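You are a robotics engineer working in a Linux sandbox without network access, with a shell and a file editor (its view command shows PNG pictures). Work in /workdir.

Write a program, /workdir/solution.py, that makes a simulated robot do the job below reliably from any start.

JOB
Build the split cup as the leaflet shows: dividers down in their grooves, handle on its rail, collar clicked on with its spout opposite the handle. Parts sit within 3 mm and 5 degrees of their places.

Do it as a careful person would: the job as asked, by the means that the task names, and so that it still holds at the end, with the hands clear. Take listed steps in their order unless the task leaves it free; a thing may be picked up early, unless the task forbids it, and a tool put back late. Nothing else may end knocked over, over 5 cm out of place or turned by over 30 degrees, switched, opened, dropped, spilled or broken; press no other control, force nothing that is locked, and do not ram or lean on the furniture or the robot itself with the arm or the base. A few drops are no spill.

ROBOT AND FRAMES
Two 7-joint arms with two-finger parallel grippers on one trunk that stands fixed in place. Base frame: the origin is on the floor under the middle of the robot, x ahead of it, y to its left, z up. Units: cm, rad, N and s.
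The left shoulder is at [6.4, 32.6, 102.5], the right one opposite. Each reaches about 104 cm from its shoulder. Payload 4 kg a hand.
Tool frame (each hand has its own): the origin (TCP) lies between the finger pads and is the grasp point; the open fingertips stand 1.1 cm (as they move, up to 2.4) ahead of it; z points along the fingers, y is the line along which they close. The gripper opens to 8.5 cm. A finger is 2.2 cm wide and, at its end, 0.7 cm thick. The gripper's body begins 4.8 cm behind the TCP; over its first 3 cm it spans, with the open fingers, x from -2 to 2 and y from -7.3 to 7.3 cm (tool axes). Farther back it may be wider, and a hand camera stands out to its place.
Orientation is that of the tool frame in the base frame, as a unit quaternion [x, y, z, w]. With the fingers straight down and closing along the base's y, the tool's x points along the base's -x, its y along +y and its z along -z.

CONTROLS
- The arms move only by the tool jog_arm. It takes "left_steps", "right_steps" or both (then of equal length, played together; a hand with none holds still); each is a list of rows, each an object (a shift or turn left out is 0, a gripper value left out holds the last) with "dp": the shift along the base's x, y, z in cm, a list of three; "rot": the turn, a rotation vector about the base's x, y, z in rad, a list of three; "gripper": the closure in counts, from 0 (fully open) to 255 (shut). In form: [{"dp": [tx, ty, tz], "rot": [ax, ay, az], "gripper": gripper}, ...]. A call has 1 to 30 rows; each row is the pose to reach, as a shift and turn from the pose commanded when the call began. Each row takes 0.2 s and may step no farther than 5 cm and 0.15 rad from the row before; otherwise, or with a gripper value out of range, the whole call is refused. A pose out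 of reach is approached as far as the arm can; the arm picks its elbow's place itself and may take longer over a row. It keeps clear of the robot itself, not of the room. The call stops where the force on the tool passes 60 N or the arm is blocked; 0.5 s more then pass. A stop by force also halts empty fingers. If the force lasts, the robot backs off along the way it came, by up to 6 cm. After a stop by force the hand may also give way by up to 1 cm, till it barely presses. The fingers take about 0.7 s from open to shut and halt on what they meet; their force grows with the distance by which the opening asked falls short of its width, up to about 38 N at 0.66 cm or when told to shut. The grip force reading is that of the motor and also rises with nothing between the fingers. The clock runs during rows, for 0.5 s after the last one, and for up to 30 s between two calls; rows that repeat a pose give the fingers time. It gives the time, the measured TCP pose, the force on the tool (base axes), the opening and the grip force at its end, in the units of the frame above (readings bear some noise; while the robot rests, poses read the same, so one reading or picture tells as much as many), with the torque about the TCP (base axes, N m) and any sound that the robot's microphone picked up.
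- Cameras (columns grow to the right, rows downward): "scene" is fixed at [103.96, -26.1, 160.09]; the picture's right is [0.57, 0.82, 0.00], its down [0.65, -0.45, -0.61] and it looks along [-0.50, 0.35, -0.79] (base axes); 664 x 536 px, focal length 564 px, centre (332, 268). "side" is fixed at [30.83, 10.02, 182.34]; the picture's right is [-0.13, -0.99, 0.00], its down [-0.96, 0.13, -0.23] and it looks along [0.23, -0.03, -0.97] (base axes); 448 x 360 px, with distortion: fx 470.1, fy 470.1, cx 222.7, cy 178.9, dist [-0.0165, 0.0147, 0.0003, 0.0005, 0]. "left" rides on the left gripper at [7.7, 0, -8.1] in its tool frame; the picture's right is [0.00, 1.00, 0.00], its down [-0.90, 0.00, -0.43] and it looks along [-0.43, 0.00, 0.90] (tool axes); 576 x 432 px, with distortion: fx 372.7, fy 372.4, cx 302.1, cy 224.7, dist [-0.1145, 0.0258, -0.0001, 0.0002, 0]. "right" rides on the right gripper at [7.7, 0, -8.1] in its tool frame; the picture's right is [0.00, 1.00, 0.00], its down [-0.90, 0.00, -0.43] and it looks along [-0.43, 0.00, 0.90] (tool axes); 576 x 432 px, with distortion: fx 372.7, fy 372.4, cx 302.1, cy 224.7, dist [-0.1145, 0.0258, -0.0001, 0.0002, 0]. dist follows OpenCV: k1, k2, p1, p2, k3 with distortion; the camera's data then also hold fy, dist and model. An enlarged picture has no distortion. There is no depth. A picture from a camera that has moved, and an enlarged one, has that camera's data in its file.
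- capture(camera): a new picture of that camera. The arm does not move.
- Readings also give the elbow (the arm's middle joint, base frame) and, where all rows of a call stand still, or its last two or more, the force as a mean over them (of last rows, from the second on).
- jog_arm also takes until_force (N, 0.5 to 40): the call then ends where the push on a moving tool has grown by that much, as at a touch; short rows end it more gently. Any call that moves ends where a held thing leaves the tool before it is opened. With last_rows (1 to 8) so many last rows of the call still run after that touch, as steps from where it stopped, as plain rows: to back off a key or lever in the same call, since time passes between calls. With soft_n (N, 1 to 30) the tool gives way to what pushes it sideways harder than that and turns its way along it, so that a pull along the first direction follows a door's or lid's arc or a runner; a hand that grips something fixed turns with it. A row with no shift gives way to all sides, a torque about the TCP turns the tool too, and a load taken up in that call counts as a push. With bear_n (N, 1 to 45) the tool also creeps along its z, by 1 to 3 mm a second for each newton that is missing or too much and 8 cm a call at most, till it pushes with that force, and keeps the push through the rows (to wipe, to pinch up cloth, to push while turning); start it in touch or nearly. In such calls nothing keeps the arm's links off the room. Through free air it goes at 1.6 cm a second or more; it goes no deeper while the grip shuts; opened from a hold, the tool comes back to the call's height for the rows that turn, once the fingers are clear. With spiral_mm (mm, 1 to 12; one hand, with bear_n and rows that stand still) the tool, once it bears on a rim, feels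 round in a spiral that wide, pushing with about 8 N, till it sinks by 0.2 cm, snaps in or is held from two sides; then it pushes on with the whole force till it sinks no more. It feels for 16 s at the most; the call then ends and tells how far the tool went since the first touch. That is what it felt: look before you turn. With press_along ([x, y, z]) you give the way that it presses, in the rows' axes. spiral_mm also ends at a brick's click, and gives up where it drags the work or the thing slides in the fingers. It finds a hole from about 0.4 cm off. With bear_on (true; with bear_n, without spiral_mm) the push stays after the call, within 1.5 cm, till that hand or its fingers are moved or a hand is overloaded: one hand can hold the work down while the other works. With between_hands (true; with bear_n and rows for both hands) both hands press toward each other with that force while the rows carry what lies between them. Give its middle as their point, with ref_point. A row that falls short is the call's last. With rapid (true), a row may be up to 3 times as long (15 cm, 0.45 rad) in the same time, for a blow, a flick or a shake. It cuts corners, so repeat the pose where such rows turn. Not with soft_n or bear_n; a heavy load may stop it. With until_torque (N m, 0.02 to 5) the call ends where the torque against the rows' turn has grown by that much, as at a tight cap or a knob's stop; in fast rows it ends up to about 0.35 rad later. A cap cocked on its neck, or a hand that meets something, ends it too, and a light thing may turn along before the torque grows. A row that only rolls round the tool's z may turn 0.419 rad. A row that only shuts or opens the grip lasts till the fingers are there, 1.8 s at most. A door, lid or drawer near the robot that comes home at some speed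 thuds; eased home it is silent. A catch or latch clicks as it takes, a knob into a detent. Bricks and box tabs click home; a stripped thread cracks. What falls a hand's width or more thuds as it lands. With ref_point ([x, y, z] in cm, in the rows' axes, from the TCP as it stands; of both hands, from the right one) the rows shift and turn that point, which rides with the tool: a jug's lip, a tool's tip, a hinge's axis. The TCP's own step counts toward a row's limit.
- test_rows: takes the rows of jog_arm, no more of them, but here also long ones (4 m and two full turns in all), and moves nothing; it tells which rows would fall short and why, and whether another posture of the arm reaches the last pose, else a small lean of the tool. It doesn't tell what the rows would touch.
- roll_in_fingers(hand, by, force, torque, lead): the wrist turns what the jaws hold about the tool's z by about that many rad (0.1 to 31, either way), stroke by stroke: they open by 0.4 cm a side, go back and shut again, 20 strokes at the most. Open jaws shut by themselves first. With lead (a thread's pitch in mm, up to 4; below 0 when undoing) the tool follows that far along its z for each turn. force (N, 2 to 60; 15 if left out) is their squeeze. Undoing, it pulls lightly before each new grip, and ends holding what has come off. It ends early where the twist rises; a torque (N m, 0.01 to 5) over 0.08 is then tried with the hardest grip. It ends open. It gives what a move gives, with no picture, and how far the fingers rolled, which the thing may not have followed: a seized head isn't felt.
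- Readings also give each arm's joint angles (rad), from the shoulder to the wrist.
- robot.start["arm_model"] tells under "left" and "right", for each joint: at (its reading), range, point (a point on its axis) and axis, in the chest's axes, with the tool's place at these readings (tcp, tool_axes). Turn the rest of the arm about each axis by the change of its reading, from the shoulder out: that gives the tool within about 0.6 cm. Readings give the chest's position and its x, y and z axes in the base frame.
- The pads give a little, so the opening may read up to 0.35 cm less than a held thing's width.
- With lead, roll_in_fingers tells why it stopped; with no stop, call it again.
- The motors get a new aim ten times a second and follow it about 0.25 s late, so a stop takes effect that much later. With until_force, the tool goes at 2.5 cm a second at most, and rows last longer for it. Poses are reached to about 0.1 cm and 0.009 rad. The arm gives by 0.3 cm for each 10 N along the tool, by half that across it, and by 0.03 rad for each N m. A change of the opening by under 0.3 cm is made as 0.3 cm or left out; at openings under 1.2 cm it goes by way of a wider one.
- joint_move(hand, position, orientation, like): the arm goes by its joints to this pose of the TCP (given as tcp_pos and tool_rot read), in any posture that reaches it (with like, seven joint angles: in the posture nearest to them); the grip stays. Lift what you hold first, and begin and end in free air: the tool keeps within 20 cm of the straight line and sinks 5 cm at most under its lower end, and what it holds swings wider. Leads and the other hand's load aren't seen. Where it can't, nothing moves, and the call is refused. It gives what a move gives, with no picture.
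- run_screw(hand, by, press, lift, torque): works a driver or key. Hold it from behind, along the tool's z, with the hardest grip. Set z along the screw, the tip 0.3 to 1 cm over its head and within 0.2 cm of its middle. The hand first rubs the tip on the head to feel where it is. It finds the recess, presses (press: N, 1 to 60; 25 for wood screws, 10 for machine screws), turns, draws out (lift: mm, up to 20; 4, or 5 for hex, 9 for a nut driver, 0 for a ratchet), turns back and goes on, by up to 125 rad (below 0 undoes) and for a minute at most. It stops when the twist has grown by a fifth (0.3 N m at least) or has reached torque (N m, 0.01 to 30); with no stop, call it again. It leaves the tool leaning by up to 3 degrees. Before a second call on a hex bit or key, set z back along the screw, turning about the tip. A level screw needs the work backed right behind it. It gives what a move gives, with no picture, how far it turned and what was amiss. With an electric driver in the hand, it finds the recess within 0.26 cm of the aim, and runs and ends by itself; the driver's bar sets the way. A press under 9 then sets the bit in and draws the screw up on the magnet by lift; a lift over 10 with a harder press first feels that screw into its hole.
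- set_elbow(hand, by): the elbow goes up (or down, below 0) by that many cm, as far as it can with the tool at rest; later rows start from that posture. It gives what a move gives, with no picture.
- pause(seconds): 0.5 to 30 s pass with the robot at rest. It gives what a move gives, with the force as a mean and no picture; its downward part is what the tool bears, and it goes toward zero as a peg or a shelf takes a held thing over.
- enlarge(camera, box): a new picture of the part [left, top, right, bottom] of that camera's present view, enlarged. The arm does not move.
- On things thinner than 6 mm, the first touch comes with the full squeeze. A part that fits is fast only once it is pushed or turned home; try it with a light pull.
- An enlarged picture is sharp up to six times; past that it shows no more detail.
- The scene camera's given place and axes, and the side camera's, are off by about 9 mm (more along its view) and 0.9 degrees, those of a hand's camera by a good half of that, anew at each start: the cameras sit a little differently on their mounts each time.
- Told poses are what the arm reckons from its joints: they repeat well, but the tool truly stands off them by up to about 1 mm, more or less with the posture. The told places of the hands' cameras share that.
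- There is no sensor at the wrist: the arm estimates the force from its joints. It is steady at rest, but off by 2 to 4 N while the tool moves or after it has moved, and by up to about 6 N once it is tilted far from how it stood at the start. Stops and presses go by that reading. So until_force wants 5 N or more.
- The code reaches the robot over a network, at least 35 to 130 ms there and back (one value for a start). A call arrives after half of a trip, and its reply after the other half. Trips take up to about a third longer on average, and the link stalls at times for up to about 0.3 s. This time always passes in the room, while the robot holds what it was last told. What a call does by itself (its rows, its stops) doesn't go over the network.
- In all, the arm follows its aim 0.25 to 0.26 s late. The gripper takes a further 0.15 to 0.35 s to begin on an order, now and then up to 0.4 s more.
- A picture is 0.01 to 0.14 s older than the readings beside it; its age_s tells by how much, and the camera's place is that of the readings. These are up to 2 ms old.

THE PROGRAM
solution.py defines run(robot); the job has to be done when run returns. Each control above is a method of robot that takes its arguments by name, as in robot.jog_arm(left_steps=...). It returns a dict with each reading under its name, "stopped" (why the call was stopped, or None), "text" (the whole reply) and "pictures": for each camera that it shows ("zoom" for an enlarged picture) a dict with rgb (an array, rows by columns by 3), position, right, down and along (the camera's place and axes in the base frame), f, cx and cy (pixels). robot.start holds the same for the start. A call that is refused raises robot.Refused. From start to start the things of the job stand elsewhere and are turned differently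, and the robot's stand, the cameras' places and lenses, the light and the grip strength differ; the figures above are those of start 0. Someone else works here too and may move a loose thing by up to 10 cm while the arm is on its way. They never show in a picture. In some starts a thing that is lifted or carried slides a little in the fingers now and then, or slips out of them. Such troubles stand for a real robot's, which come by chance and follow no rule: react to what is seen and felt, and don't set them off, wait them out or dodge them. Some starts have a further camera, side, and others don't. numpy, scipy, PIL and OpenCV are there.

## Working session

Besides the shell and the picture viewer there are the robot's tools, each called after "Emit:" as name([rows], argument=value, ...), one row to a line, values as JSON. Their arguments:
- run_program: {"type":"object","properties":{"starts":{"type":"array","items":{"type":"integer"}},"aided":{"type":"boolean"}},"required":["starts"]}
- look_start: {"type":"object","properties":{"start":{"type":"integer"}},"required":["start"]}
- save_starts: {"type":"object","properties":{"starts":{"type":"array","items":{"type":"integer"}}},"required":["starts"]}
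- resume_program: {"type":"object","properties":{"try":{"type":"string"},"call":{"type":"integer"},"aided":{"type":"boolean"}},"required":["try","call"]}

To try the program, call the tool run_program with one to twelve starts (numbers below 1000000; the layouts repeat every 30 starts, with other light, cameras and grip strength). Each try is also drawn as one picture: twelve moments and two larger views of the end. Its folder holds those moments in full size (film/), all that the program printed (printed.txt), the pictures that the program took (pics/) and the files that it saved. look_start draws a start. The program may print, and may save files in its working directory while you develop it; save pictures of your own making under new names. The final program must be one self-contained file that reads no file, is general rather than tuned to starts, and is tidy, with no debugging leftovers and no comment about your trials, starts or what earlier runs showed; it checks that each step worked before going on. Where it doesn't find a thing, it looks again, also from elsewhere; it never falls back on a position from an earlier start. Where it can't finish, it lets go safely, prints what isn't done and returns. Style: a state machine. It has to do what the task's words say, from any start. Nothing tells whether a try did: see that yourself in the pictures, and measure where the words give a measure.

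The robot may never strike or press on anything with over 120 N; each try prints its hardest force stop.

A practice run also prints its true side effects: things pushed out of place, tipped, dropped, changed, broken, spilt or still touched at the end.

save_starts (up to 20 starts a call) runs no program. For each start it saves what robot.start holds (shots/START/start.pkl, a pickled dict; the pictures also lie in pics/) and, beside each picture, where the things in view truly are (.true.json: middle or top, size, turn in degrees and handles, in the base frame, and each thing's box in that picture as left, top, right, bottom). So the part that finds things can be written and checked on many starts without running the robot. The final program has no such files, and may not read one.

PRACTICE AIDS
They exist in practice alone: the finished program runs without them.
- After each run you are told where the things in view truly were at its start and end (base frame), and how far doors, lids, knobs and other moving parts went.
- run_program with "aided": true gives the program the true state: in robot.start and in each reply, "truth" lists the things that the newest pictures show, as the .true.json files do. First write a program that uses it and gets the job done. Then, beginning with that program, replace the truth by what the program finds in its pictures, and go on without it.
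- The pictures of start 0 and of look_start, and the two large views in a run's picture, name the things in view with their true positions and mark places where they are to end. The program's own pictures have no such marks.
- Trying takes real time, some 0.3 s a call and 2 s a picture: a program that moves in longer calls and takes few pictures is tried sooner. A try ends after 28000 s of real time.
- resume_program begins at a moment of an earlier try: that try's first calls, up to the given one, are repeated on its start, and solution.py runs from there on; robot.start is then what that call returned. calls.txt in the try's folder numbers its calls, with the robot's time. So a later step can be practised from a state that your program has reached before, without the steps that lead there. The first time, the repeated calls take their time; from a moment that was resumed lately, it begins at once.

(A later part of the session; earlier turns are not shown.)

```bash
cd /workdir && ls && wc -l src/*.py && cat src/a_geom.py src/b_shape.py src/c_parts.py
```

```text
bak
dev
pics
runs
shots
solution.py
src
start0
   93 src/a_geom.py
   80 src/b_shape.py
  134 src/c_parts.py
  242 src/d_fit.py
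  175 src/e_find.py
  217 src/f_arm.py
  118 src/g_things.py
  281 src/h_bench.py
  610 src/i_job.py
 1950 total
import contextlib
import itertools
import math
from dataclasses import dataclass
from typing import NamedTuple

import cv2
import numpy as np
from scipy import ndimage
from scipy.spatial import ConvexHull
from scipy.spatial.distance import cdist
from scipy.spatial.transform import Rotation

# ---------------------------------------------------------------- poses

rad = math.radians
UP = np.array([0.0, 0.0, 1.0])


def unit(v):
    return v / max(np.linalg.norm(v), 1e-12)


def wrap(angle):
    return (angle + math.pi) % (2 * math.pi) - math.pi


def rotvec(matrix):
    return Rotation.from_matrix(matrix[:3, :3]).as_rotvec()


def pose(position=(0, 0, 0), turn=(0, 0, 0)):
    """4x4 pose from a position and a rotation vector."""
    result = np.eye(4)
    result[:3, :3] = Rotation.from_rotvec(np.array(turn, float)).as_matrix()
    result[:3, 3] = position
    return result


def spin(x=0.0, y=0.0, z=0.0):
    return pose(turn=(x, y, z))


def shift(x=0.0, y=0.0, z=0.0):
    return pose((x, y, z))


def inverse(frame):
    return np.linalg.inv(frame)


def apply(frame, points):
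    return np.asarray(points, float) @ frame[:3, :3].T + frame[:3, 3]


def apart(a, b):
    """Distance and angle between two poses."""
    return np.linalg.norm(a[:3, 3] - b[:3, 3]), np.linalg.norm(rotvec(inverse(a) @ b))


def heading_of(v):
    return math.atan2(v[1], v[0])


def toward(angle):
    return np.array([math.cos(angle), math.sin(angle), 0.0])


def angle_between(a, b):
    return math.atan2(np.linalg.norm(np.cross(a, b)), np.dot(a, b))


def swing(a, b):
    """Rotation vector of the shortest turn from direction a to direction b."""
    return unit(np.cross(a, b)) * angle_between(a, b)


def straight(start, target, pace, turns=0):
    """Poses, one for each row, that lead to the target, with so many whole twists on top."""
    lean = swing(start[:3, 2], target[:3, 2])
    twist = rotvec(inverse(pose(turn=lean) @ start) @ target)[2] + 2 * math.pi * turns
    travel = target[:3, 3] - start[:3, 3]
    turning = math.hypot(twist, np.linalg.norm(lean))
    count = max(1, math.ceil(max(np.linalg.norm(travel) / pace, turning / 0.13)))
    return [pose(start[:3, 3] + travel * s, lean * s) @ pose(turn=rotvec(start)) @ spin(z=twist * s)
            for s in np.arange(1, count + 1) / count]


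def tool_down(position, heading, pitch=0.0):
    """Fingers down, the camera facing `heading`; pitch swings the fingers that way."""
    return pose(position, (0, 0, heading)) @ spin(y=math.pi - pitch)


# ---------------------------------------------------------------- shapes

class Shape:
    """A thing as convex solids, which hide what lies behind them, and sampled edges."""

    def __init__(self, channel=(0.33, 0.34, 0.33), outline_only=False):
        self.channel = np.array(channel, np.float32)
        self.outline_only = outline_only
        self.solids = []
        self.planes = np.zeros((0, 8, 4))
        self.points = np.zeros((0, 3))
        self.tangents = np.zeros((0, 3))
        self.dark_sides = np.zeros((0, 3))
        self.radii = np.zeros(0)
        self.groups = np.zeros(0, int)

    def solid(self, corners):
        corners = np.array(corners, float)
        planes = np.unique(ConvexHull(corners).equations.round(6), axis=0)
        self.solids.append(corners)
        self.planes = np.concatenate([self.planes, np.resize(planes, (1, 8, 4))])

    def box(self, xs, ys, zs):
        self.solid(list(itertools.product(xs, ys, zs)))

    def tube(self, radii, zs, start=0.0, end=2 * math.pi, pieces=24):
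        for a, b in itertools.pairwise(np.linspace(start, end, pieces + 1)):
            self.solid([toward(t) * r + UP * z for t in (a, b) for r in radii for z in zs])

    def samples(self, points, tangents, dark_sides, radius, group):
        self.points = np.vstack([self.points, points])
        self.tangents = np.vstack([self.tangents, np.broadcast_to(tangents, points.shape)])
        self.dark_sides = np.vstack([self.dark_sides, np.broadcast_to(dark_sides, points.shape)])
        self.radii = np.r_[self.radii, np.full(len(points), radius)]
        self.groups = np.r_[self.groups, np.full(len(points), group)]

    def line(self, a, b, count, radius=0.0, group=0, dark_side=(0, 0, 0)):
        """A straight edge; `radius` is that of its rounding, about the line from a to b."""
        a, b = np.array(a, float), np.array(b, float)
        share = (np.arange(count)[:, None] + 1) / (count + 1)
        self.samples(a + (b - a) * share, unit(b - a), dark_side, radius, group)

    def arc(self, r, z, count, start=0.0, end=2 * math.pi, group=0, dark_side=0):
        """A round edge; dark_side is 1 where it is darker outside, -1 inside, 0 either."""
        t = start + (end - start) * (np.arange(count) + 0.5) / count
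        radial = np.c_[np.cos(t), np.sin(t), np.zeros(count)]
        self.samples(radial * r + UP * z, np.cross(UP, radial), radial * dark_side, 0.0, group)

    def prism(self, outline, along, counts, radius=0.0):
        """The edges of a closed outline swept by the vector `along`."""
        outline = np.array(outline, float)
        for a, b, count in zip(outline, np.roll(outline, -1, 0), counts):
            self.line(a, b, count, radius)
            self.line(a + along, b + along, count, radius)
            self.line(a, a + along, round(np.linalg.norm(along) * 2.5), radius)

    def crossed(self, eye, points, until):
        """Whether each ray from eye to its point, up to that share of its length, meets a solid."""
        normals, offsets = self.planes[..., :3].reshape(-1, 3), self.planes[..., 3].ravel()
        start = normals @ eye + offsets
        rate = (points - eye) @ normals.T
        rate[np.abs(rate) < 1e-9] = 1e-9
        cut = -start / rate
        grid = (len(points), len(self.planes), 8)
        enter = np.where(rate < 0, cut, 0.0).reshape(grid).max(2)
        leave = np.where(rate > 0, cut, np.inf).reshape(grid).min(2)
        return (enter < np.minimum(leave, np.reshape(until, (-1, 1)))).any(1)

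    def distance(self, points):
        """Distance of each point from the nearest solid (a lower bound; negative inside)."""
        normals, offsets = self.planes[..., :3].reshape(-1, 3), self.planes[..., 3].ravel()
        by_faces = (points @ normals.T + offsets).reshape(len(points), -1, 8).max(2)
        low, high = np.array([(solid.min(0), solid.max(0)) for solid in self.solids]).swapaxes(0, 1)
        by_box = np.linalg.norm(points[:, None] - np.clip(points[:, None], low, high), axis=2)
        return np.where(by_box > 0, np.maximum(by_faces, by_box), by_faces).min(1)

    def corners(self):
        return np.concatenate(self.solids)


# The cup's origin is the middle of its foot; its x points at the rail. Lengths are in cm.
CUP_INNER, CUP_OUTER, CUP_HEIGHT, CUP_FLOOR = 4.19, 4.48, 8.5, 0.4
GROOVES = {"teal": 0.9, "pink": 2.6}
RAIL_X, RAIL_FOOT, RAIL_TOP = 5.05, 1.43, 6.55
RIM, OUTER_RIM, RIBS, RAIL = range(4)
DIVIDER_HEIGHT, DIVIDER_SHOULDER, DIVIDER_HALF, TAB_HALF = 10.6, 7.9, 0.11, 1.3
DIVIDER_WIDTHS = {"teal": 8.0, "pink": 6.2}
HANDLE_HEIGHT = 5.0
COLLAR_INNER, COLLAR_OUTER, COLLAR_SKIRT, COLLAR_HEIGHT = 4.1, 4.42, 1.2, 2.6
RING, SPOUT = range(2)
CHANNELS = {"teal": (-1, 0, 1), "pink": (1, -2, 1), "purple": (0, -1, 1)}


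def cup_shape():
    shape = Shape()
    shape.tube((CUP_INNER, CUP_OUTER), (0, CUP_HEIGHT))
    shape.arc(CUP_INNER, CUP_HEIGHT, 90, group=RIM, dark_side=-1)
    shape.arc(CUP_OUTER, CUP_HEIGHT, 60, group=OUTER_RIM, dark_side=1)
    for mirror in itertools.product((1, -1), (1, -1), (1,)):
        m = np.array(mirror)
        for (groove, end), side in itertools.product(zip(GROOVES.values(), (3.49, 2.59)), (1, -1)):
            near, far = groove + side * 0.145, groove + side * 0.355
            wall = math.sqrt(CUP_INNER ** 2 - far ** 2)
            section = ((near, CUP_FLOOR), (far, CUP_FLOOR), (near, 7.7), (far, 8.27))
            shape.solid([m * (x, y, z) for x in (end, wall) for y, z in section])
            shape.line(m * (end, near, 3), m * (end, near, 7.7), 6, group=RIBS)
            shape.line(m * (end, far, 3), m * (end, far, 8.2), 6, group=RIBS)
    shape.box((4.9, 5.2), (-0.7, 0.7), (RAIL_FOOT, 6.3))
    shape.box((4.4, 4.9), (-0.25, 0.25), (RAIL_FOOT, 6.3))
    shape.box((4.4, 5.62), (-1.04, 1.04), (0.93, RAIL_FOOT))
    for side in (-1, 1):
        for x in (4.9, 5.2):
            shape.line((x, 0.7 * side, RAIL_FOOT), (x, 0.7 * side, 6.3), 16, group=RAIL)
        shape.line((4.5, 1.04 * side, RAIL_FOOT), (5.62, 1.04 * side, RAIL_FOOT), 4, group=RAIL)
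    shape.line((5.62, -1.04, 0.93), (5.62, 1.04, 0.93), 7, group=RAIL)
    return shape


def divider_shape(colour):
    """Origin at the middle of the lower edge, x along the width."""
    shape = Shape(CHANNELS[colour], outline_only=True)
    w, t, tab = DIVIDER_WIDTHS[colour] / 2, DIVIDER_HALF, TAB_HALF
    low, top = DIVIDER_SHOULDER, DIVIDER_HEIGHT
    shape.box((-w, w), (-t, t), (0, low))
    shape.box((-tab, tab), (-t, t), (low, top))
    for y in (-t, t):
        for k in (1, -1):
            shape.line((k * w, y, 0.3), (k * w, y, low), 18)
            shape.line((k * w, y, low), (k * tab, y, low), 7)
            shape.line((k * tab, y, low), (k * tab, y, top - 0.3), 6)
        shape.line((0.2 - w, y, 0), (w - 0.2, y, 0), 14)
        shape.line((0.3 - tab, y, top), (tab - 0.3, y, top), 6)
    return shape


def handle_shape():
    """Origin at the lower end of the slot, x toward the loop."""
    shape = Shape(CHANNELS["purple"], outline_only=True)
    height, rounding = (0, HANDLE_HEIGHT), 0.12
    for k in (1, -1):
        shape.box((-0.45, 0.2), (0.74 * k, 1.04 * k), height)
        shape.box((-0.45, -0.2), (0.33 * k, 0.74 * k), height)
    shape.box((0.2, 0.52), (-1.04, 1.04), height)
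    half = [(-0.2, 0.33), (-0.45, 0.33), (-0.45, 1.04), (0.52, 1.04)]
    outline = [(x, y, 0) for x, y in half] + [(x, -y, 0) for x, y in half[::-1]]
    shape.prism(outline, UP * HANDLE_HEIGHT, (0, 3, 4, 8, 4, 3, 0, 0))
    loop = ((0.52, 0.18), (3.66, 0.18), (3.66, 4.82), (0.52, 4.82),
            (0.52, 4.38), (3.0, 4.38), (3.0, 0.62), (0.52, 0.62))
    for xs, zs in (((0.52, 3.66), (0.18, 0.62)), ((0.52, 3.66), (4.38, 4.82)),
                   ((3.0, 3.66), (0.18, 4.82))):
        shape.box(xs, (-0.675, 0.675), zs)
    shape.prism([(x, -0.675, z) for x, z in loop], np.array([0, 1.35, 0]),
                (10, 14, 10, 0, 6, 8, 6, 0), rounding)
    return shape


def collar_shape():
    """Origin in the middle of the skirt's lower end, x toward the spout."""
    shape = Shape((1, 0, 0))
    inner, outer, skirt, flange, top = COLLAR_INNER, COLLAR_OUTER, COLLAR_SKIRT, 1.53, COLLAR_HEIGHT
    gap, tip, lip = (0.62, 2 * math.pi - 0.62), 6.79, 1.92
    shape.tube((4.58, 4.85), (0.04, skirt))
    shape.tube((inner, 4.83), (skirt, flange))
    shape.tube((inner, outer), (flange, top), *gap, 20)
    shape.solid([(inner, y, z) for y in (-2.2, 2.2) for z in (skirt, flange)]
                + [(tip, y, z) for y in (-0.74, 0.74) for z in (lip, lip + 0.2)])
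    for k in (1, -1):
        shape.solid([(4, k * y, z) for y in (1.92, 2.67) for z in (skirt, top)]
                    + [(tip, k * y, z) for y in (0.43, 0.74) for z in (lip, top)])
        shape.line((4, k * 2.67, top), (tip, k * 0.74, top), 14, group=SPOUT)
        shape.line((4, k * 1.92, top), (tip, k * 0.43, top), 8, group=SPOUT)
        shape.line((4, k * 2.67, skirt), (tip, k * 0.74, lip), 8, group=SPOUT)
    shape.line((tip, -0.74, lip), (tip, 0.74, lip), 5, group=SPOUT)
    shape.arc(inner, top, 60, *gap)
    shape.arc(outer, top, 60, *gap)
    shape.arc(4.83, flange, 40, *gap)
    shape.arc(inner, skirt, 50)
    shape.arc(4.85, 0.04, 60, dark_side=-1)
    shape.arc(4.58, 0.04, 60, dark_side=1)
    return shape


def fingertip(gap):
    """How far the fingertips stand ahead of the TCP at this opening."""
    return 2.4 - 1.3 * (gap / 8.52) ** 2


def hand_shape(gap):
    """The hand in its tool frame, a little oversize, as it hides things from a camera."""
    shape, tip, half = Shape(), fingertip(gap), gap / 2
    for k in (1, -1):
        shape.box((-1.25, 1.25), (k * max(half - 0.08, 0), k * (half + 1.4)), (tip - 4, tip + 0.15))
        shape.solid([(x, k * y, z) for x in (-1.9, 1.9) for y, z in (
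            (half + 0.3, tip - 1.7), (half + 1.8, tip - 1.7), (half + 0.3, -7), (7.5, -5))])
    shape.box((-4.0, 4.0), (-4.5, 4.5), (-30, -7))
    return shape


def hand_spheres(gap):
    """The hand, its camera and the wrist as rows of x, y, z and radius in the tool frame."""
    tip, half = fingertip(gap), gap / 2
    spheres = [(x, k * (half + 0.37), tip - back, 0.42) for k in (1, -1)
               for x in (-0.75, 0, 0.75) for back in (0.4, 1.1, 1.8, 2.5)]
    for k in (1, -1):
        spheres += [(x, k * (half + 0.95), tip - back, 0.35)
                    for x in (-0.4, 0.4) for back in (0.65, 1.3, 2.0, 2.7)]
        spheres += [(0, k * (half + 1.2), tip - 4.2, 1.3), (0, k * (half + 2.2), tip - 5.2, 1.5),
                    (0, k * (half / 2 + 3.2), -4.5, 1.8)]
    spheres += [(0, y, -6.8, 2.0) for y in (-5.3, -2.6, 0, 2.6, 5.3)]
    spheres += [(0, 0, z, 4.7) for z in (-12, -17, -22, -27, -31)]
    spheres += [(8.2, 0, -9.2, 3.1), (5.5, 0, -12, 2.0), (6, 0, -18, 4.5)]
    return np.array(spheres)
```

```bash
cd /workdir && cat src/d_fit.py src/e_find.py
```

```text
# ---------------------------------------------------------------- pictures and model fitting

class View:
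    """An undistorted picture with its camera's told pose and the bodies that may hide things."""

    def __init__(self, picture, mount, blockers=()):
        axes = np.stack([picture["right"], picture["down"], picture["along"]], 1)
        self.told = pose(picture["position"], rotvec(axes))
        self.rgb = np.asarray(picture["rgb"], np.float32)
        self.f = picture["f"]
        self.centre = np.array([picture["cx"], picture["cy"]]) - 0.5
        self.mount = mount
        self.play = np.zeros(6)
        self.looseness = 1.0
        self.blockers = list(blockers)
        self.layers = {}

    @property
    def camera(self):
        return self.told @ self.mount.error @ pose(self.play[:3], self.play[3:])

    def pixels(self, local):
        return self.centre + self.f * local[..., :2] / np.maximum(local[..., 2:], 0.1)

    def project(self, points):
        return self.pixels(apply(inverse(self.camera), points))

    def ray(self, pixel):
        return unit(self.camera[:3, :3] @ np.r_[(pixel - self.centre) / self.f, 1.0])

    def inside(self, pixels, margin=3):
        size = np.array(self.rgb.shape[1::-1])
        return ((pixels > margin) & (pixels < size - 1 - margin)).all(-1)

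    def layer(self, channel, blur):
        key = (tuple(channel), blur)
        if key not in self.layers:
            self.layers[key] = cv2.GaussianBlur(self.rgb @ channel, (0, 0), blur)
        return self.layers[key]

    def unblocked(self, points, owner):
        return in_sight(self.camera[:3, 3], points, [b for b in self.blockers if b[0] is not owner])


def in_sight(eye, points, bodies):
    """Whether each point is clear of all (shape, frame) bodies as seen from the eye."""
    clear = np.ones(len(points), bool)
    for shape, frame in bodies:
        back = inverse(frame)
        clear &= ~shape.crossed(apply(back, eye), apply(back, points), 0.995)
    return clear


class Mount:
    """How a camera truly sits relative to its told pose, and how it sees white."""

    def __init__(self):
        self.error = np.eye(4)
        self.white = None


def lookup(image, pixels):
    pixels = pixels.astype(np.float32)
    return cv2.remap(image, pixels[..., 0], pixels[..., 1], cv2.INTER_LINEAR,
                     borderMode=cv2.BORDER_REPLICATE)


class Edges(NamedTuple):
    """The edges of a shape, or some groups of them, and the shape's place in a model."""

    shape: Shape
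    groups: tuple = None
    place: np.ndarray = np.eye(4)


def visible_edges(edges, frame, view):
    """Edge samples in sight: their points (model frame), picture normals and whether signed.

    A signed normal points to the darker side, or on an outline away from the thing.
    """
    shape, groups, frame = edges.shape, edges.groups, frame @ edges.place
    local = inverse(view.camera) @ frame
    eye = inverse(local)[:3, 3]
    index = np.arange(len(shape.points))
    if groups is not None:
        index = index[np.isin(shape.groups, groups)]
    points, tangents, radii = shape.points[index], shape.tangents[index], shape.radii[index]
    reach = np.linalg.norm(points - eye, axis=1)
    across = np.cross((points - eye) / reach[:, None], tangents)
    openness = np.linalg.norm(across, axis=1)
    across /= np.maximum(openness, 1e-6)[:, None]
    keep = (openness > 0.15) & view.inside(view.pixels(apply(local, points)))
    if shape.outline_only:
        plus = shape.crossed(eye, points + across * 0.015, 9)
        keep &= plus != shape.crossed(eye, points - across * 0.015, 9)
        across[plus] *= -1
        points = points + across * radii[:, None]
        keep &= ~shape.crossed(eye, points + across * 0.15, 9)
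        signed = np.ones(len(points), bool)
    else:
        side = (across * shape.dark_sides[index]).sum(1)
        across[side < 0] *= -1
        signed = side != 0
        keep &= ~(shape.crossed(eye, points + across * 0.03, 1 - 0.15 / reach)
                  & shape.crossed(eye, points - across * 0.03, 1 - 0.15 / reach))
    keep &= view.unblocked(apply(frame, points), shape)
    points, tangents, across = points[keep], tangents[keep], across[keep]
    here = view.pixels(apply(local, points))
    along = view.pixels(apply(local, points + 0.01 * tangents)) - here
    normals = along[:, ::-1] * [1, -1] / np.linalg.norm(along, axis=1, keepdims=True)
    outward = view.pixels(apply(local, points + 0.01 * across)) - here
    normals *= np.where((normals * outward).sum(1) < 0, -1, 1)[:, None]
    return apply(edges.place, points), normals, signed[keep]


def edge_profiles(shape, view, pixels, normals, signed, reach, blur):
    """Edge strength at whole-pixel steps from -reach to reach along each normal."""
    steps = np.arange(-reach - 1, reach + 2)[None, :, None]
    line = pixels[:, None] + normals[:, None] * steps
    along = (normals[:, ::-1] * [1, -1])[:, None] * max(1.5, blur)
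    image = view.layer(shape.channel, blur)
    values = sum(lookup(image, line + k * along) for k in (-1, 0, 1)) / 3
    fall = (values[:, :-2] - values[:, 2:]) * blur
    return np.where(signed[:, None], np.maximum(fall, 0), np.abs(fall))


class Matches:
    """For each edge sample seen in a view, the strongest picture edges within `span` cm."""

    def __init__(self, edges, frame, view, span):
        self.view, shape = view, edges.shape
        self.points, self.normals, signed = visible_edges(edges, frame, view)
        self.scale = view.f / np.linalg.norm(frame[:3, 3] - view.camera[:3, 3])
        if len(self.points) == 0:
            return
        reach = max(4, round(span * self.scale))
        pixels = view.project(apply(frame, self.points))
        blur = 1.0 if reach < 12 else 1.6
        strength = edge_profiles(shape, view, pixels, self.normals, signed, reach, blur)
        before, middle, after = strength[:, :-2], strength[:, 1:-1], strength[:, 2:]
        floor = 6.0 if shape.outline_only else 1.5
        peaks = np.where((middle >= before) & (middle > after) & (middle > floor), middle, 0)
        exact = np.arange(1 - reach, reach) + 0.5 * (before - after) / np.minimum(
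            before - 2 * middle + after, -1e-6)
        best = np.argsort(-peaks, 1)[:, :3]
        peaks = np.take_along_axis(peaks, best, 1)
        self.targets = (pixels * self.normals).sum(1)[:, None] + np.take_along_axis(exact, best, 1)
        self.targets[peaks == 0] = 1e6
        self.trust = peaks / (peaks[:, :1] + floor)

    def misses(self, local, width):
        """Distance in pixels from each sample to its likeliest edge, and a weight for it."""
        miss = (self.view.pixels(local) * self.normals).sum(1)[:, None] - self.targets
        weight = self.trust / (1 + (miss / width) ** 2) ** 2
        pick = weight.argmax(1)[:, None]
        return np.take_along_axis(miss, pick, 1)[:, 0], np.take_along_axis(weight, pick, 1)[:, 0]


FREE = (3.0, 3.0, 3.0, 0.5, 0.5, 0.5)
UPRIGHT = (3.0, 3.0, 3.0, 1e-4, 1e-4, 0.05)
UNTURNED = (3.0, 3.0, 3.0, 1e-4, 1e-4, 1e-4)
TILTED = (3.0, 3.0, 3.0, 0.3, 0.3, 1e-4)
TOLD_SPREAD = (0.025, 0.025, 0.025, 5e-4, 5e-4, 5e-4)
MOUNT_SPREAD = (0.5, 0.5, 1.0, 0.008, 0.008, 0.008)
DAMPING = 2000.0


def fit(model, views, guess, spread, spans, pivot=None, mount=None, register=False):
    """Pose of a model (a list of Edges) that lays it on the pictures, and the share that agrees.

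    `spread` is how far the pose may differ from the guess, along and about the axes of `pivot`
    (a frame in the model). Each picture's told pose has a little play, which `register` keeps.
    With `mount`, that camera's mounting error is fitted too.
    """
    pivot = np.eye(4) if pivot is None else pivot
    frame, agreement = guess @ pivot, 0.0
    for span in spans:
        slack = np.repeat([30 if mount and span > 0.3 else 1, 1], 3)
        told = [TOLD_SPREAD * slack * view.looseness for view in views]
        firmness = np.concatenate([spread, MOUNT_SPREAD] + told) ** -2.0
        found = [Matches(edges, frame @ inverse(pivot), view, span) for view in views for edges in model]
        for narrowing in (0.7, 0.5, 0.35, 0.25, 0.25):
            drift = inverse(guess @ pivot) @ frame
            error = mount.error if mount else np.eye(4)
            state = np.concatenate([drift[:3, 3], rotvec(drift), error[:3, 3], rotvec(error)]
                                   + [view.play for view in views])
            matrix, slope = np.diag(firmness), firmness * state
            agreeing = seen = 0
            for match in [match for match in found if len(match.points)]:
                k, points = views.index(match.view), apply(inverse(pivot), match.points)
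                to_camera = inverse(match.view.camera) @ frame
                local = apply(to_camera, points)
                miss, weight = match.misses(local, max(1.2, narrowing * span * match.scale))
                agreeing += (np.abs(miss) < max(1.3, 0.04 * match.scale)).sum()
                seen += len(miss)
                by_point = np.c_[match.normals, -(match.normals * local[:, :2]).sum(1) / local[:, 2]]
                by_point *= match.view.f / local[:, 2:]
                by_shift = by_point @ to_camera[:3, :3]
                by_camera = -np.c_[by_point, np.cross(local, by_point)]
                rows = np.zeros((len(miss), len(state)))
                rows[:, :6] = np.c_[by_shift, np.cross(points, by_shift)]
                rows[:, 6:12] = by_camera * (match.view.mount is mount)
                rows[:, 12 + 6 * k:18 + 6 * k] = by_camera
                matrix += rows.T @ (rows * weight[:, None])
                slope += rows.T @ (miss * weight)
            matrix[range(3, 6), range(3, 6)] += DAMPING
            step = -np.linalg.solve(matrix, slope)
            frame = frame @ pose(step[:3], step[3:6])
            for view, change in zip(views, step[12:].reshape(-1, 6)):
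                view.play = view.play + change
            if mount:
                mount.error = mount.error @ pose(step[6:9], step[9:12])
            agreement = agreeing / max(seen, 20 * len(views))
    for view in views:
        if register:
            view.told, view.looseness = view.camera @ inverse(view.mount.error), 0.3
        view.play = np.zeros(6)
    return frame @ inverse(pivot), agreement


def best_fit(fits):
    return max(fits, key=lambda result: result[1])


def edge_score(edges, frame, views, blur):
    """Mean edge strength under those of the edges that are in sight at this pose."""
    values = [np.zeros(10)]
    for view in views:
        points, normals, signed = visible_edges(edges, frame, view)
        if len(points):
            pixels = view.project(apply(frame, points))
            strength = edge_profiles(edges.shape, view, pixels, normals, signed, 0, blur)
            values.append(np.sqrt(strength[:, 0]))
    return np.concatenate(values).mean()


def best_turn(model, frame, views, blur=2.0):
    """The pose, turned about its own z, at which the model's edges show most strongly."""
    return max((frame @ spin(z=turn) for turn in np.arange(0, 2 * math.pi, rad(1.5))),
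               key=lambda turned: sum(edge_score(edges, turned, views, blur) for edges in model))


# ---------------------------------------------------------------- finding things

def tint_mask(view, tint):
    """The pixels of a colour, judged against the white of the table."""
    if "tints" not in view.layers:
        logs = np.log(cv2.GaussianBlur(view.rgb, (0, 0), 0.8) + 4)
        light = logs.mean(2)
        pale = (light > np.percentile(light, 55)) & (np.ptp(logs, axis=2) < 0.35) & (light < 5.5)
        if view.mount.white is None:
            view.mount.white = np.median(logs[pale], 0)
        view.layers["tints"] = logs - view.mount.white
    logs = view.layers["tints"]
    red, blue, light = logs[..., 0] - logs[..., 1], logs[..., 2] - logs[..., 1], logs.mean(2)
    if tint == "teal":
        mask = (red < -0.33) & (blue > -0.1) & (blue < 0.35)
    elif tint == "pink":
        mask = (red > 0.55) & (blue > 0.1) & (red > blue)
    elif tint == "purple":
        mask = (blue > 0.35) & (blue > red + 0.2) & (red > -0.05)
    elif tint == "grey":
        mask = (blue - red > 0.04) & (np.abs(red + 0.1) < 0.12) & (light < -0.25) & (light > -1.9)
        mask = ndimage.binary_opening(ndimage.binary_closing(mask, iterations=1), iterations=1)
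    else:
        mask = (blue - red < -0.3) & (blue < -0.15)
    return mask


def open_pixels(view):
    """The pixels in which the camera's own fingers are not in the way."""
    if "open" not in view.layers:
        mask = np.ones(view.rgb.shape[:2], np.uint8)
        shape, frame = view.blockers[0]
        for corners in shape.solids:
            local = apply(inverse(view.camera) @ frame, corners)
            if local[:, 2].min() > 0.5:
                cv2.fillConvexPoly(mask, cv2.convexHull(view.pixels(local).astype(np.int32)), 0)
        view.layers["open"] = cv2.erode(mask, np.ones((15, 15), np.uint8)).astype(np.float32)
    return view.layers["open"]


class Grid:
    """Square cells over a level area; the first index runs along x."""

    def __init__(self, low, high, cell):
        self.low, self.cell = np.array(low[:2], float), cell
        self.size = np.ceil((np.array(high[:2]) - self.low) / cell).astype(int) + 1
        self.x, self.y = self.low[:, None, None] + cell * np.indices(self.size)

    def warp(self, view, image, z):
        """What the view shows of the level plane at height z; 0 outside the picture."""
        cells = np.array([[0, self.cell, self.low[0]], [self.cell, 0, self.low[1]], [0, 0, z], [0, 0, 1]])
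        lens = np.array([[view.f, 0, view.centre[0]], [0, view.f, view.centre[1]], [0, 0, 1]])
        return cv2.warpPerspective(image, lens @ (inverse(view.camera) @ cells)[:3], self.size[::-1],
                                   flags=cv2.INTER_LINEAR | cv2.WARP_INVERSE_MAP)

    def blend(self, views, images, z, doubt):
        """The mean over the views that see each cell, less where few of them do."""
        total = sum(self.warp(v, image * open_pixels(v), z) for v, image in zip(views, images))
        return total / (sum(self.warp(v, open_pixels(v), z) for v in views) + doubt)

    def peak(self, score):
        index = np.unravel_index(score.argmax(), score.shape)
        return float(score[index]), self.x[index], self.y[index]


def find_leaflet(pairs):
    """The sloping plane of the leaflet's print as (normal toward the robot, offset), or None."""
    sift, points = cv2.SIFT_create(), []
    for pair in pairs:
        (marks_a, codes_a), (marks_b, codes_b) = [
            sift.detectAndCompute(v.rgb.mean(2).astype(np.uint8), open_pixels(v).astype(np.uint8))
            for v in pair]
        if min(len(marks_a), len(marks_b)) < 2:
            continue
        eye_a, eye_b = (view.camera[:3, 3] for view in pair)
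        for best, second in cv2.BFMatcher().knnMatch(codes_a, codes_b, k=2):
            rays = np.c_[pair[0].ray(marks_a[best.queryIdx].pt), -pair[1].ray(marks_b[best.trainIdx].pt)]
            depth = np.linalg.lstsq(rays, eye_b - eye_a, rcond=None)[0]
            meets = np.linalg.norm(rays @ depth - (eye_b - eye_a)) < 0.5 and 15 < depth[0] < 100
            if best.distance < 0.8 * second.distance and meets:
                points.append(eye_a + rays[:, 0] * depth[0])
    if len(points) < 25:
        return None
    points, chance, inliers = np.array(points), np.random.default_rng(0), []
    for a, b, c in points[chance.integers(len(points), size=(3000, 3))]:
        normal = unit(np.cross(b - a, c - a))
        if abs(normal[0]) > 0.6:
            inliers = max(inliers, points[np.abs((points - a) @ normal) < 0.7], key=len)
    if len(inliers) < 25:
        return None
    middle = inliers.mean(0)
    normal = np.linalg.svd(inliers - middle, full_matrices=False)[2][2]
    normal *= -np.sign(normal[0])
    return normal, -normal @ middle


def find_rim(views, grid, heights):
    """Score and middle of the likeliest sharp ring of the cup's size that is darker inside."""
    reach = round((CUP_INNER + 1.5) / grid.cell)
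    offsets = np.indices((2 * reach + 1,) * 2) - reach
    radii = np.maximum(np.hypot(*offsets), 1)
    sharp, soft = (np.exp(-0.5 * ((radii * grid.cell - CUP_INNER) / w) ** 2) for w in (0.15, 0.6))
    kernels = (offsets / radii * (sharp / sharp.sum() - 0.8 * soft / soft.sum())).astype(np.float32)
    greys = [np.log(cv2.GaussianBlur(view.rgb.mean(2), (0, 0), 0.7) + 4) for view in views]
    found = []
    for z in heights:
        total = seen = 0
        for view, grey in zip(views, greys):
            valid = ndimage.minimum_filter(grid.warp(view, open_pixels(view), z), 3)
            slope = np.array(np.gradient(grid.warp(view, grey, z)))
            slope *= valid / (np.hypot(*slope) + 0.05)
            score = sum(cv2.filter2D(s, -1, kernel) for s, kernel in zip(slope, kernels))
            total, seen = total + ndimage.maximum_filter(score, 5), seen + valid
        value, x, y = grid.peak(cv2.blur(total, (3, 3)) / (cv2.blur(seen, (reach, reach)) + 1))
        found.append((value, np.array([x, y, z])))
    return max(found, key=lambda entry: entry[0])


def centre_on_rim(view, cup):
    """Gives the view the play that lays the rim which it shows on the rim of the cup's pose."""
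    rim = apply(cup, UP * CUP_HEIGHT)
    _, seen = find_rim([view], Grid(rim - 8, rim + 8, 0.15), rim[2] + np.arange(-2, 2.1, 0.5))
    view.play[:3] = (rim - seen) @ view.camera[:3, :3]


def find_table_edge(views, grid, z):
    """The x of the long line where the picture turns lighter toward the things."""
    slopes = []
    for view in views:
        valid = ndimage.minimum_filter(grid.warp(view, open_pixels(view), z), 5) > 0.99
        slope = np.gradient(grid.warp(view, np.log(view.rgb[..., 2] + 4), z), axis=0)
        slopes.append(np.percentile(np.where(valid, slope, 0), 40, axis=1))
    strength = np.sum(np.maximum(slopes, 0), 0)
    return grid.x[np.flatnonzero(strength > 0.35 * strength.max())[-1], 0]


def fill_boards(wood):
    """The mask with each large patch filled to the rectangle round it and the rest left out."""
    filled = np.zeros(wood.shape, np.uint8)
    patches, count = ndimage.label(ndimage.binary_opening(wood, iterations=2))
    for label in range(1, count + 1):
        cells = np.argwhere(patches == label)[:, ::-1].astype(np.int32)
        if len(cells) > 150:
            cv2.fillConvexPoly(filled, cv2.boxPoints(cv2.minAreaRect(cells)).round().astype(np.int32), 1)
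    return filled > 0


def search(shape, tint, rests, views, grid, allowed=True):
    """Resting poses, best first with their scores, at which the shape's edges meet colour borders.

    `rests` are the ways of lying about the grid's origin; each is tried at every turn and cell.
    Standing upright counts as a little likelier than the others.
    """
    middle = np.r_[grid.x.mean(), grid.y.mean(), rests[0][2, 3]]
    nearness = []
    for view in views:
        mask = tint_mask(view, tint)
        border = mask & ~ndimage.binary_erosion(mask, border_value=1)
        width = 1.3 * grid.cell * view.f / np.linalg.norm(middle - view.camera[:3, 3])
        distance = cv2.distanceTransform((~border).astype(np.uint8), cv2.DIST_L2, 3)
        nearness.append(1 / (1 + (np.minimum(distance, 500) / width) ** 2))
    points = shape.points[::max(1, len(shape.points) // 80)]
    pad, levels, found = math.ceil(np.linalg.norm(points, axis=1).max() / grid.cell) + 1, {}, []
    wide = Grid(grid.low - pad * grid.cell, grid.low + (grid.size + pad) * grid.cell, grid.cell)
    for rest, turn in itertools.product(rests, np.arange(0, 2 * math.pi, rad(10))):
        frame, score = spin(z=turn) @ rest, np.zeros(grid.size, np.float32)
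        for x, y, z in np.round(apply(frame, points) / grid.cell).astype(int) + (pad, pad, 0):
            if z not in levels:
                levels[z] = wide.blend(views, nearness, z * grid.cell, doubt=0.5)
            score += levels[z][x:x + grid.size[0], y:y + grid.size[1]]
        value, x, y = grid.peak(score * allowed / len(points))
        found.append((value if rest[2, 2] > 0.99 else 0.92 * value, shift(x, y) @ frame))
    return sorted(found, key=lambda entry: -entry[0])
```

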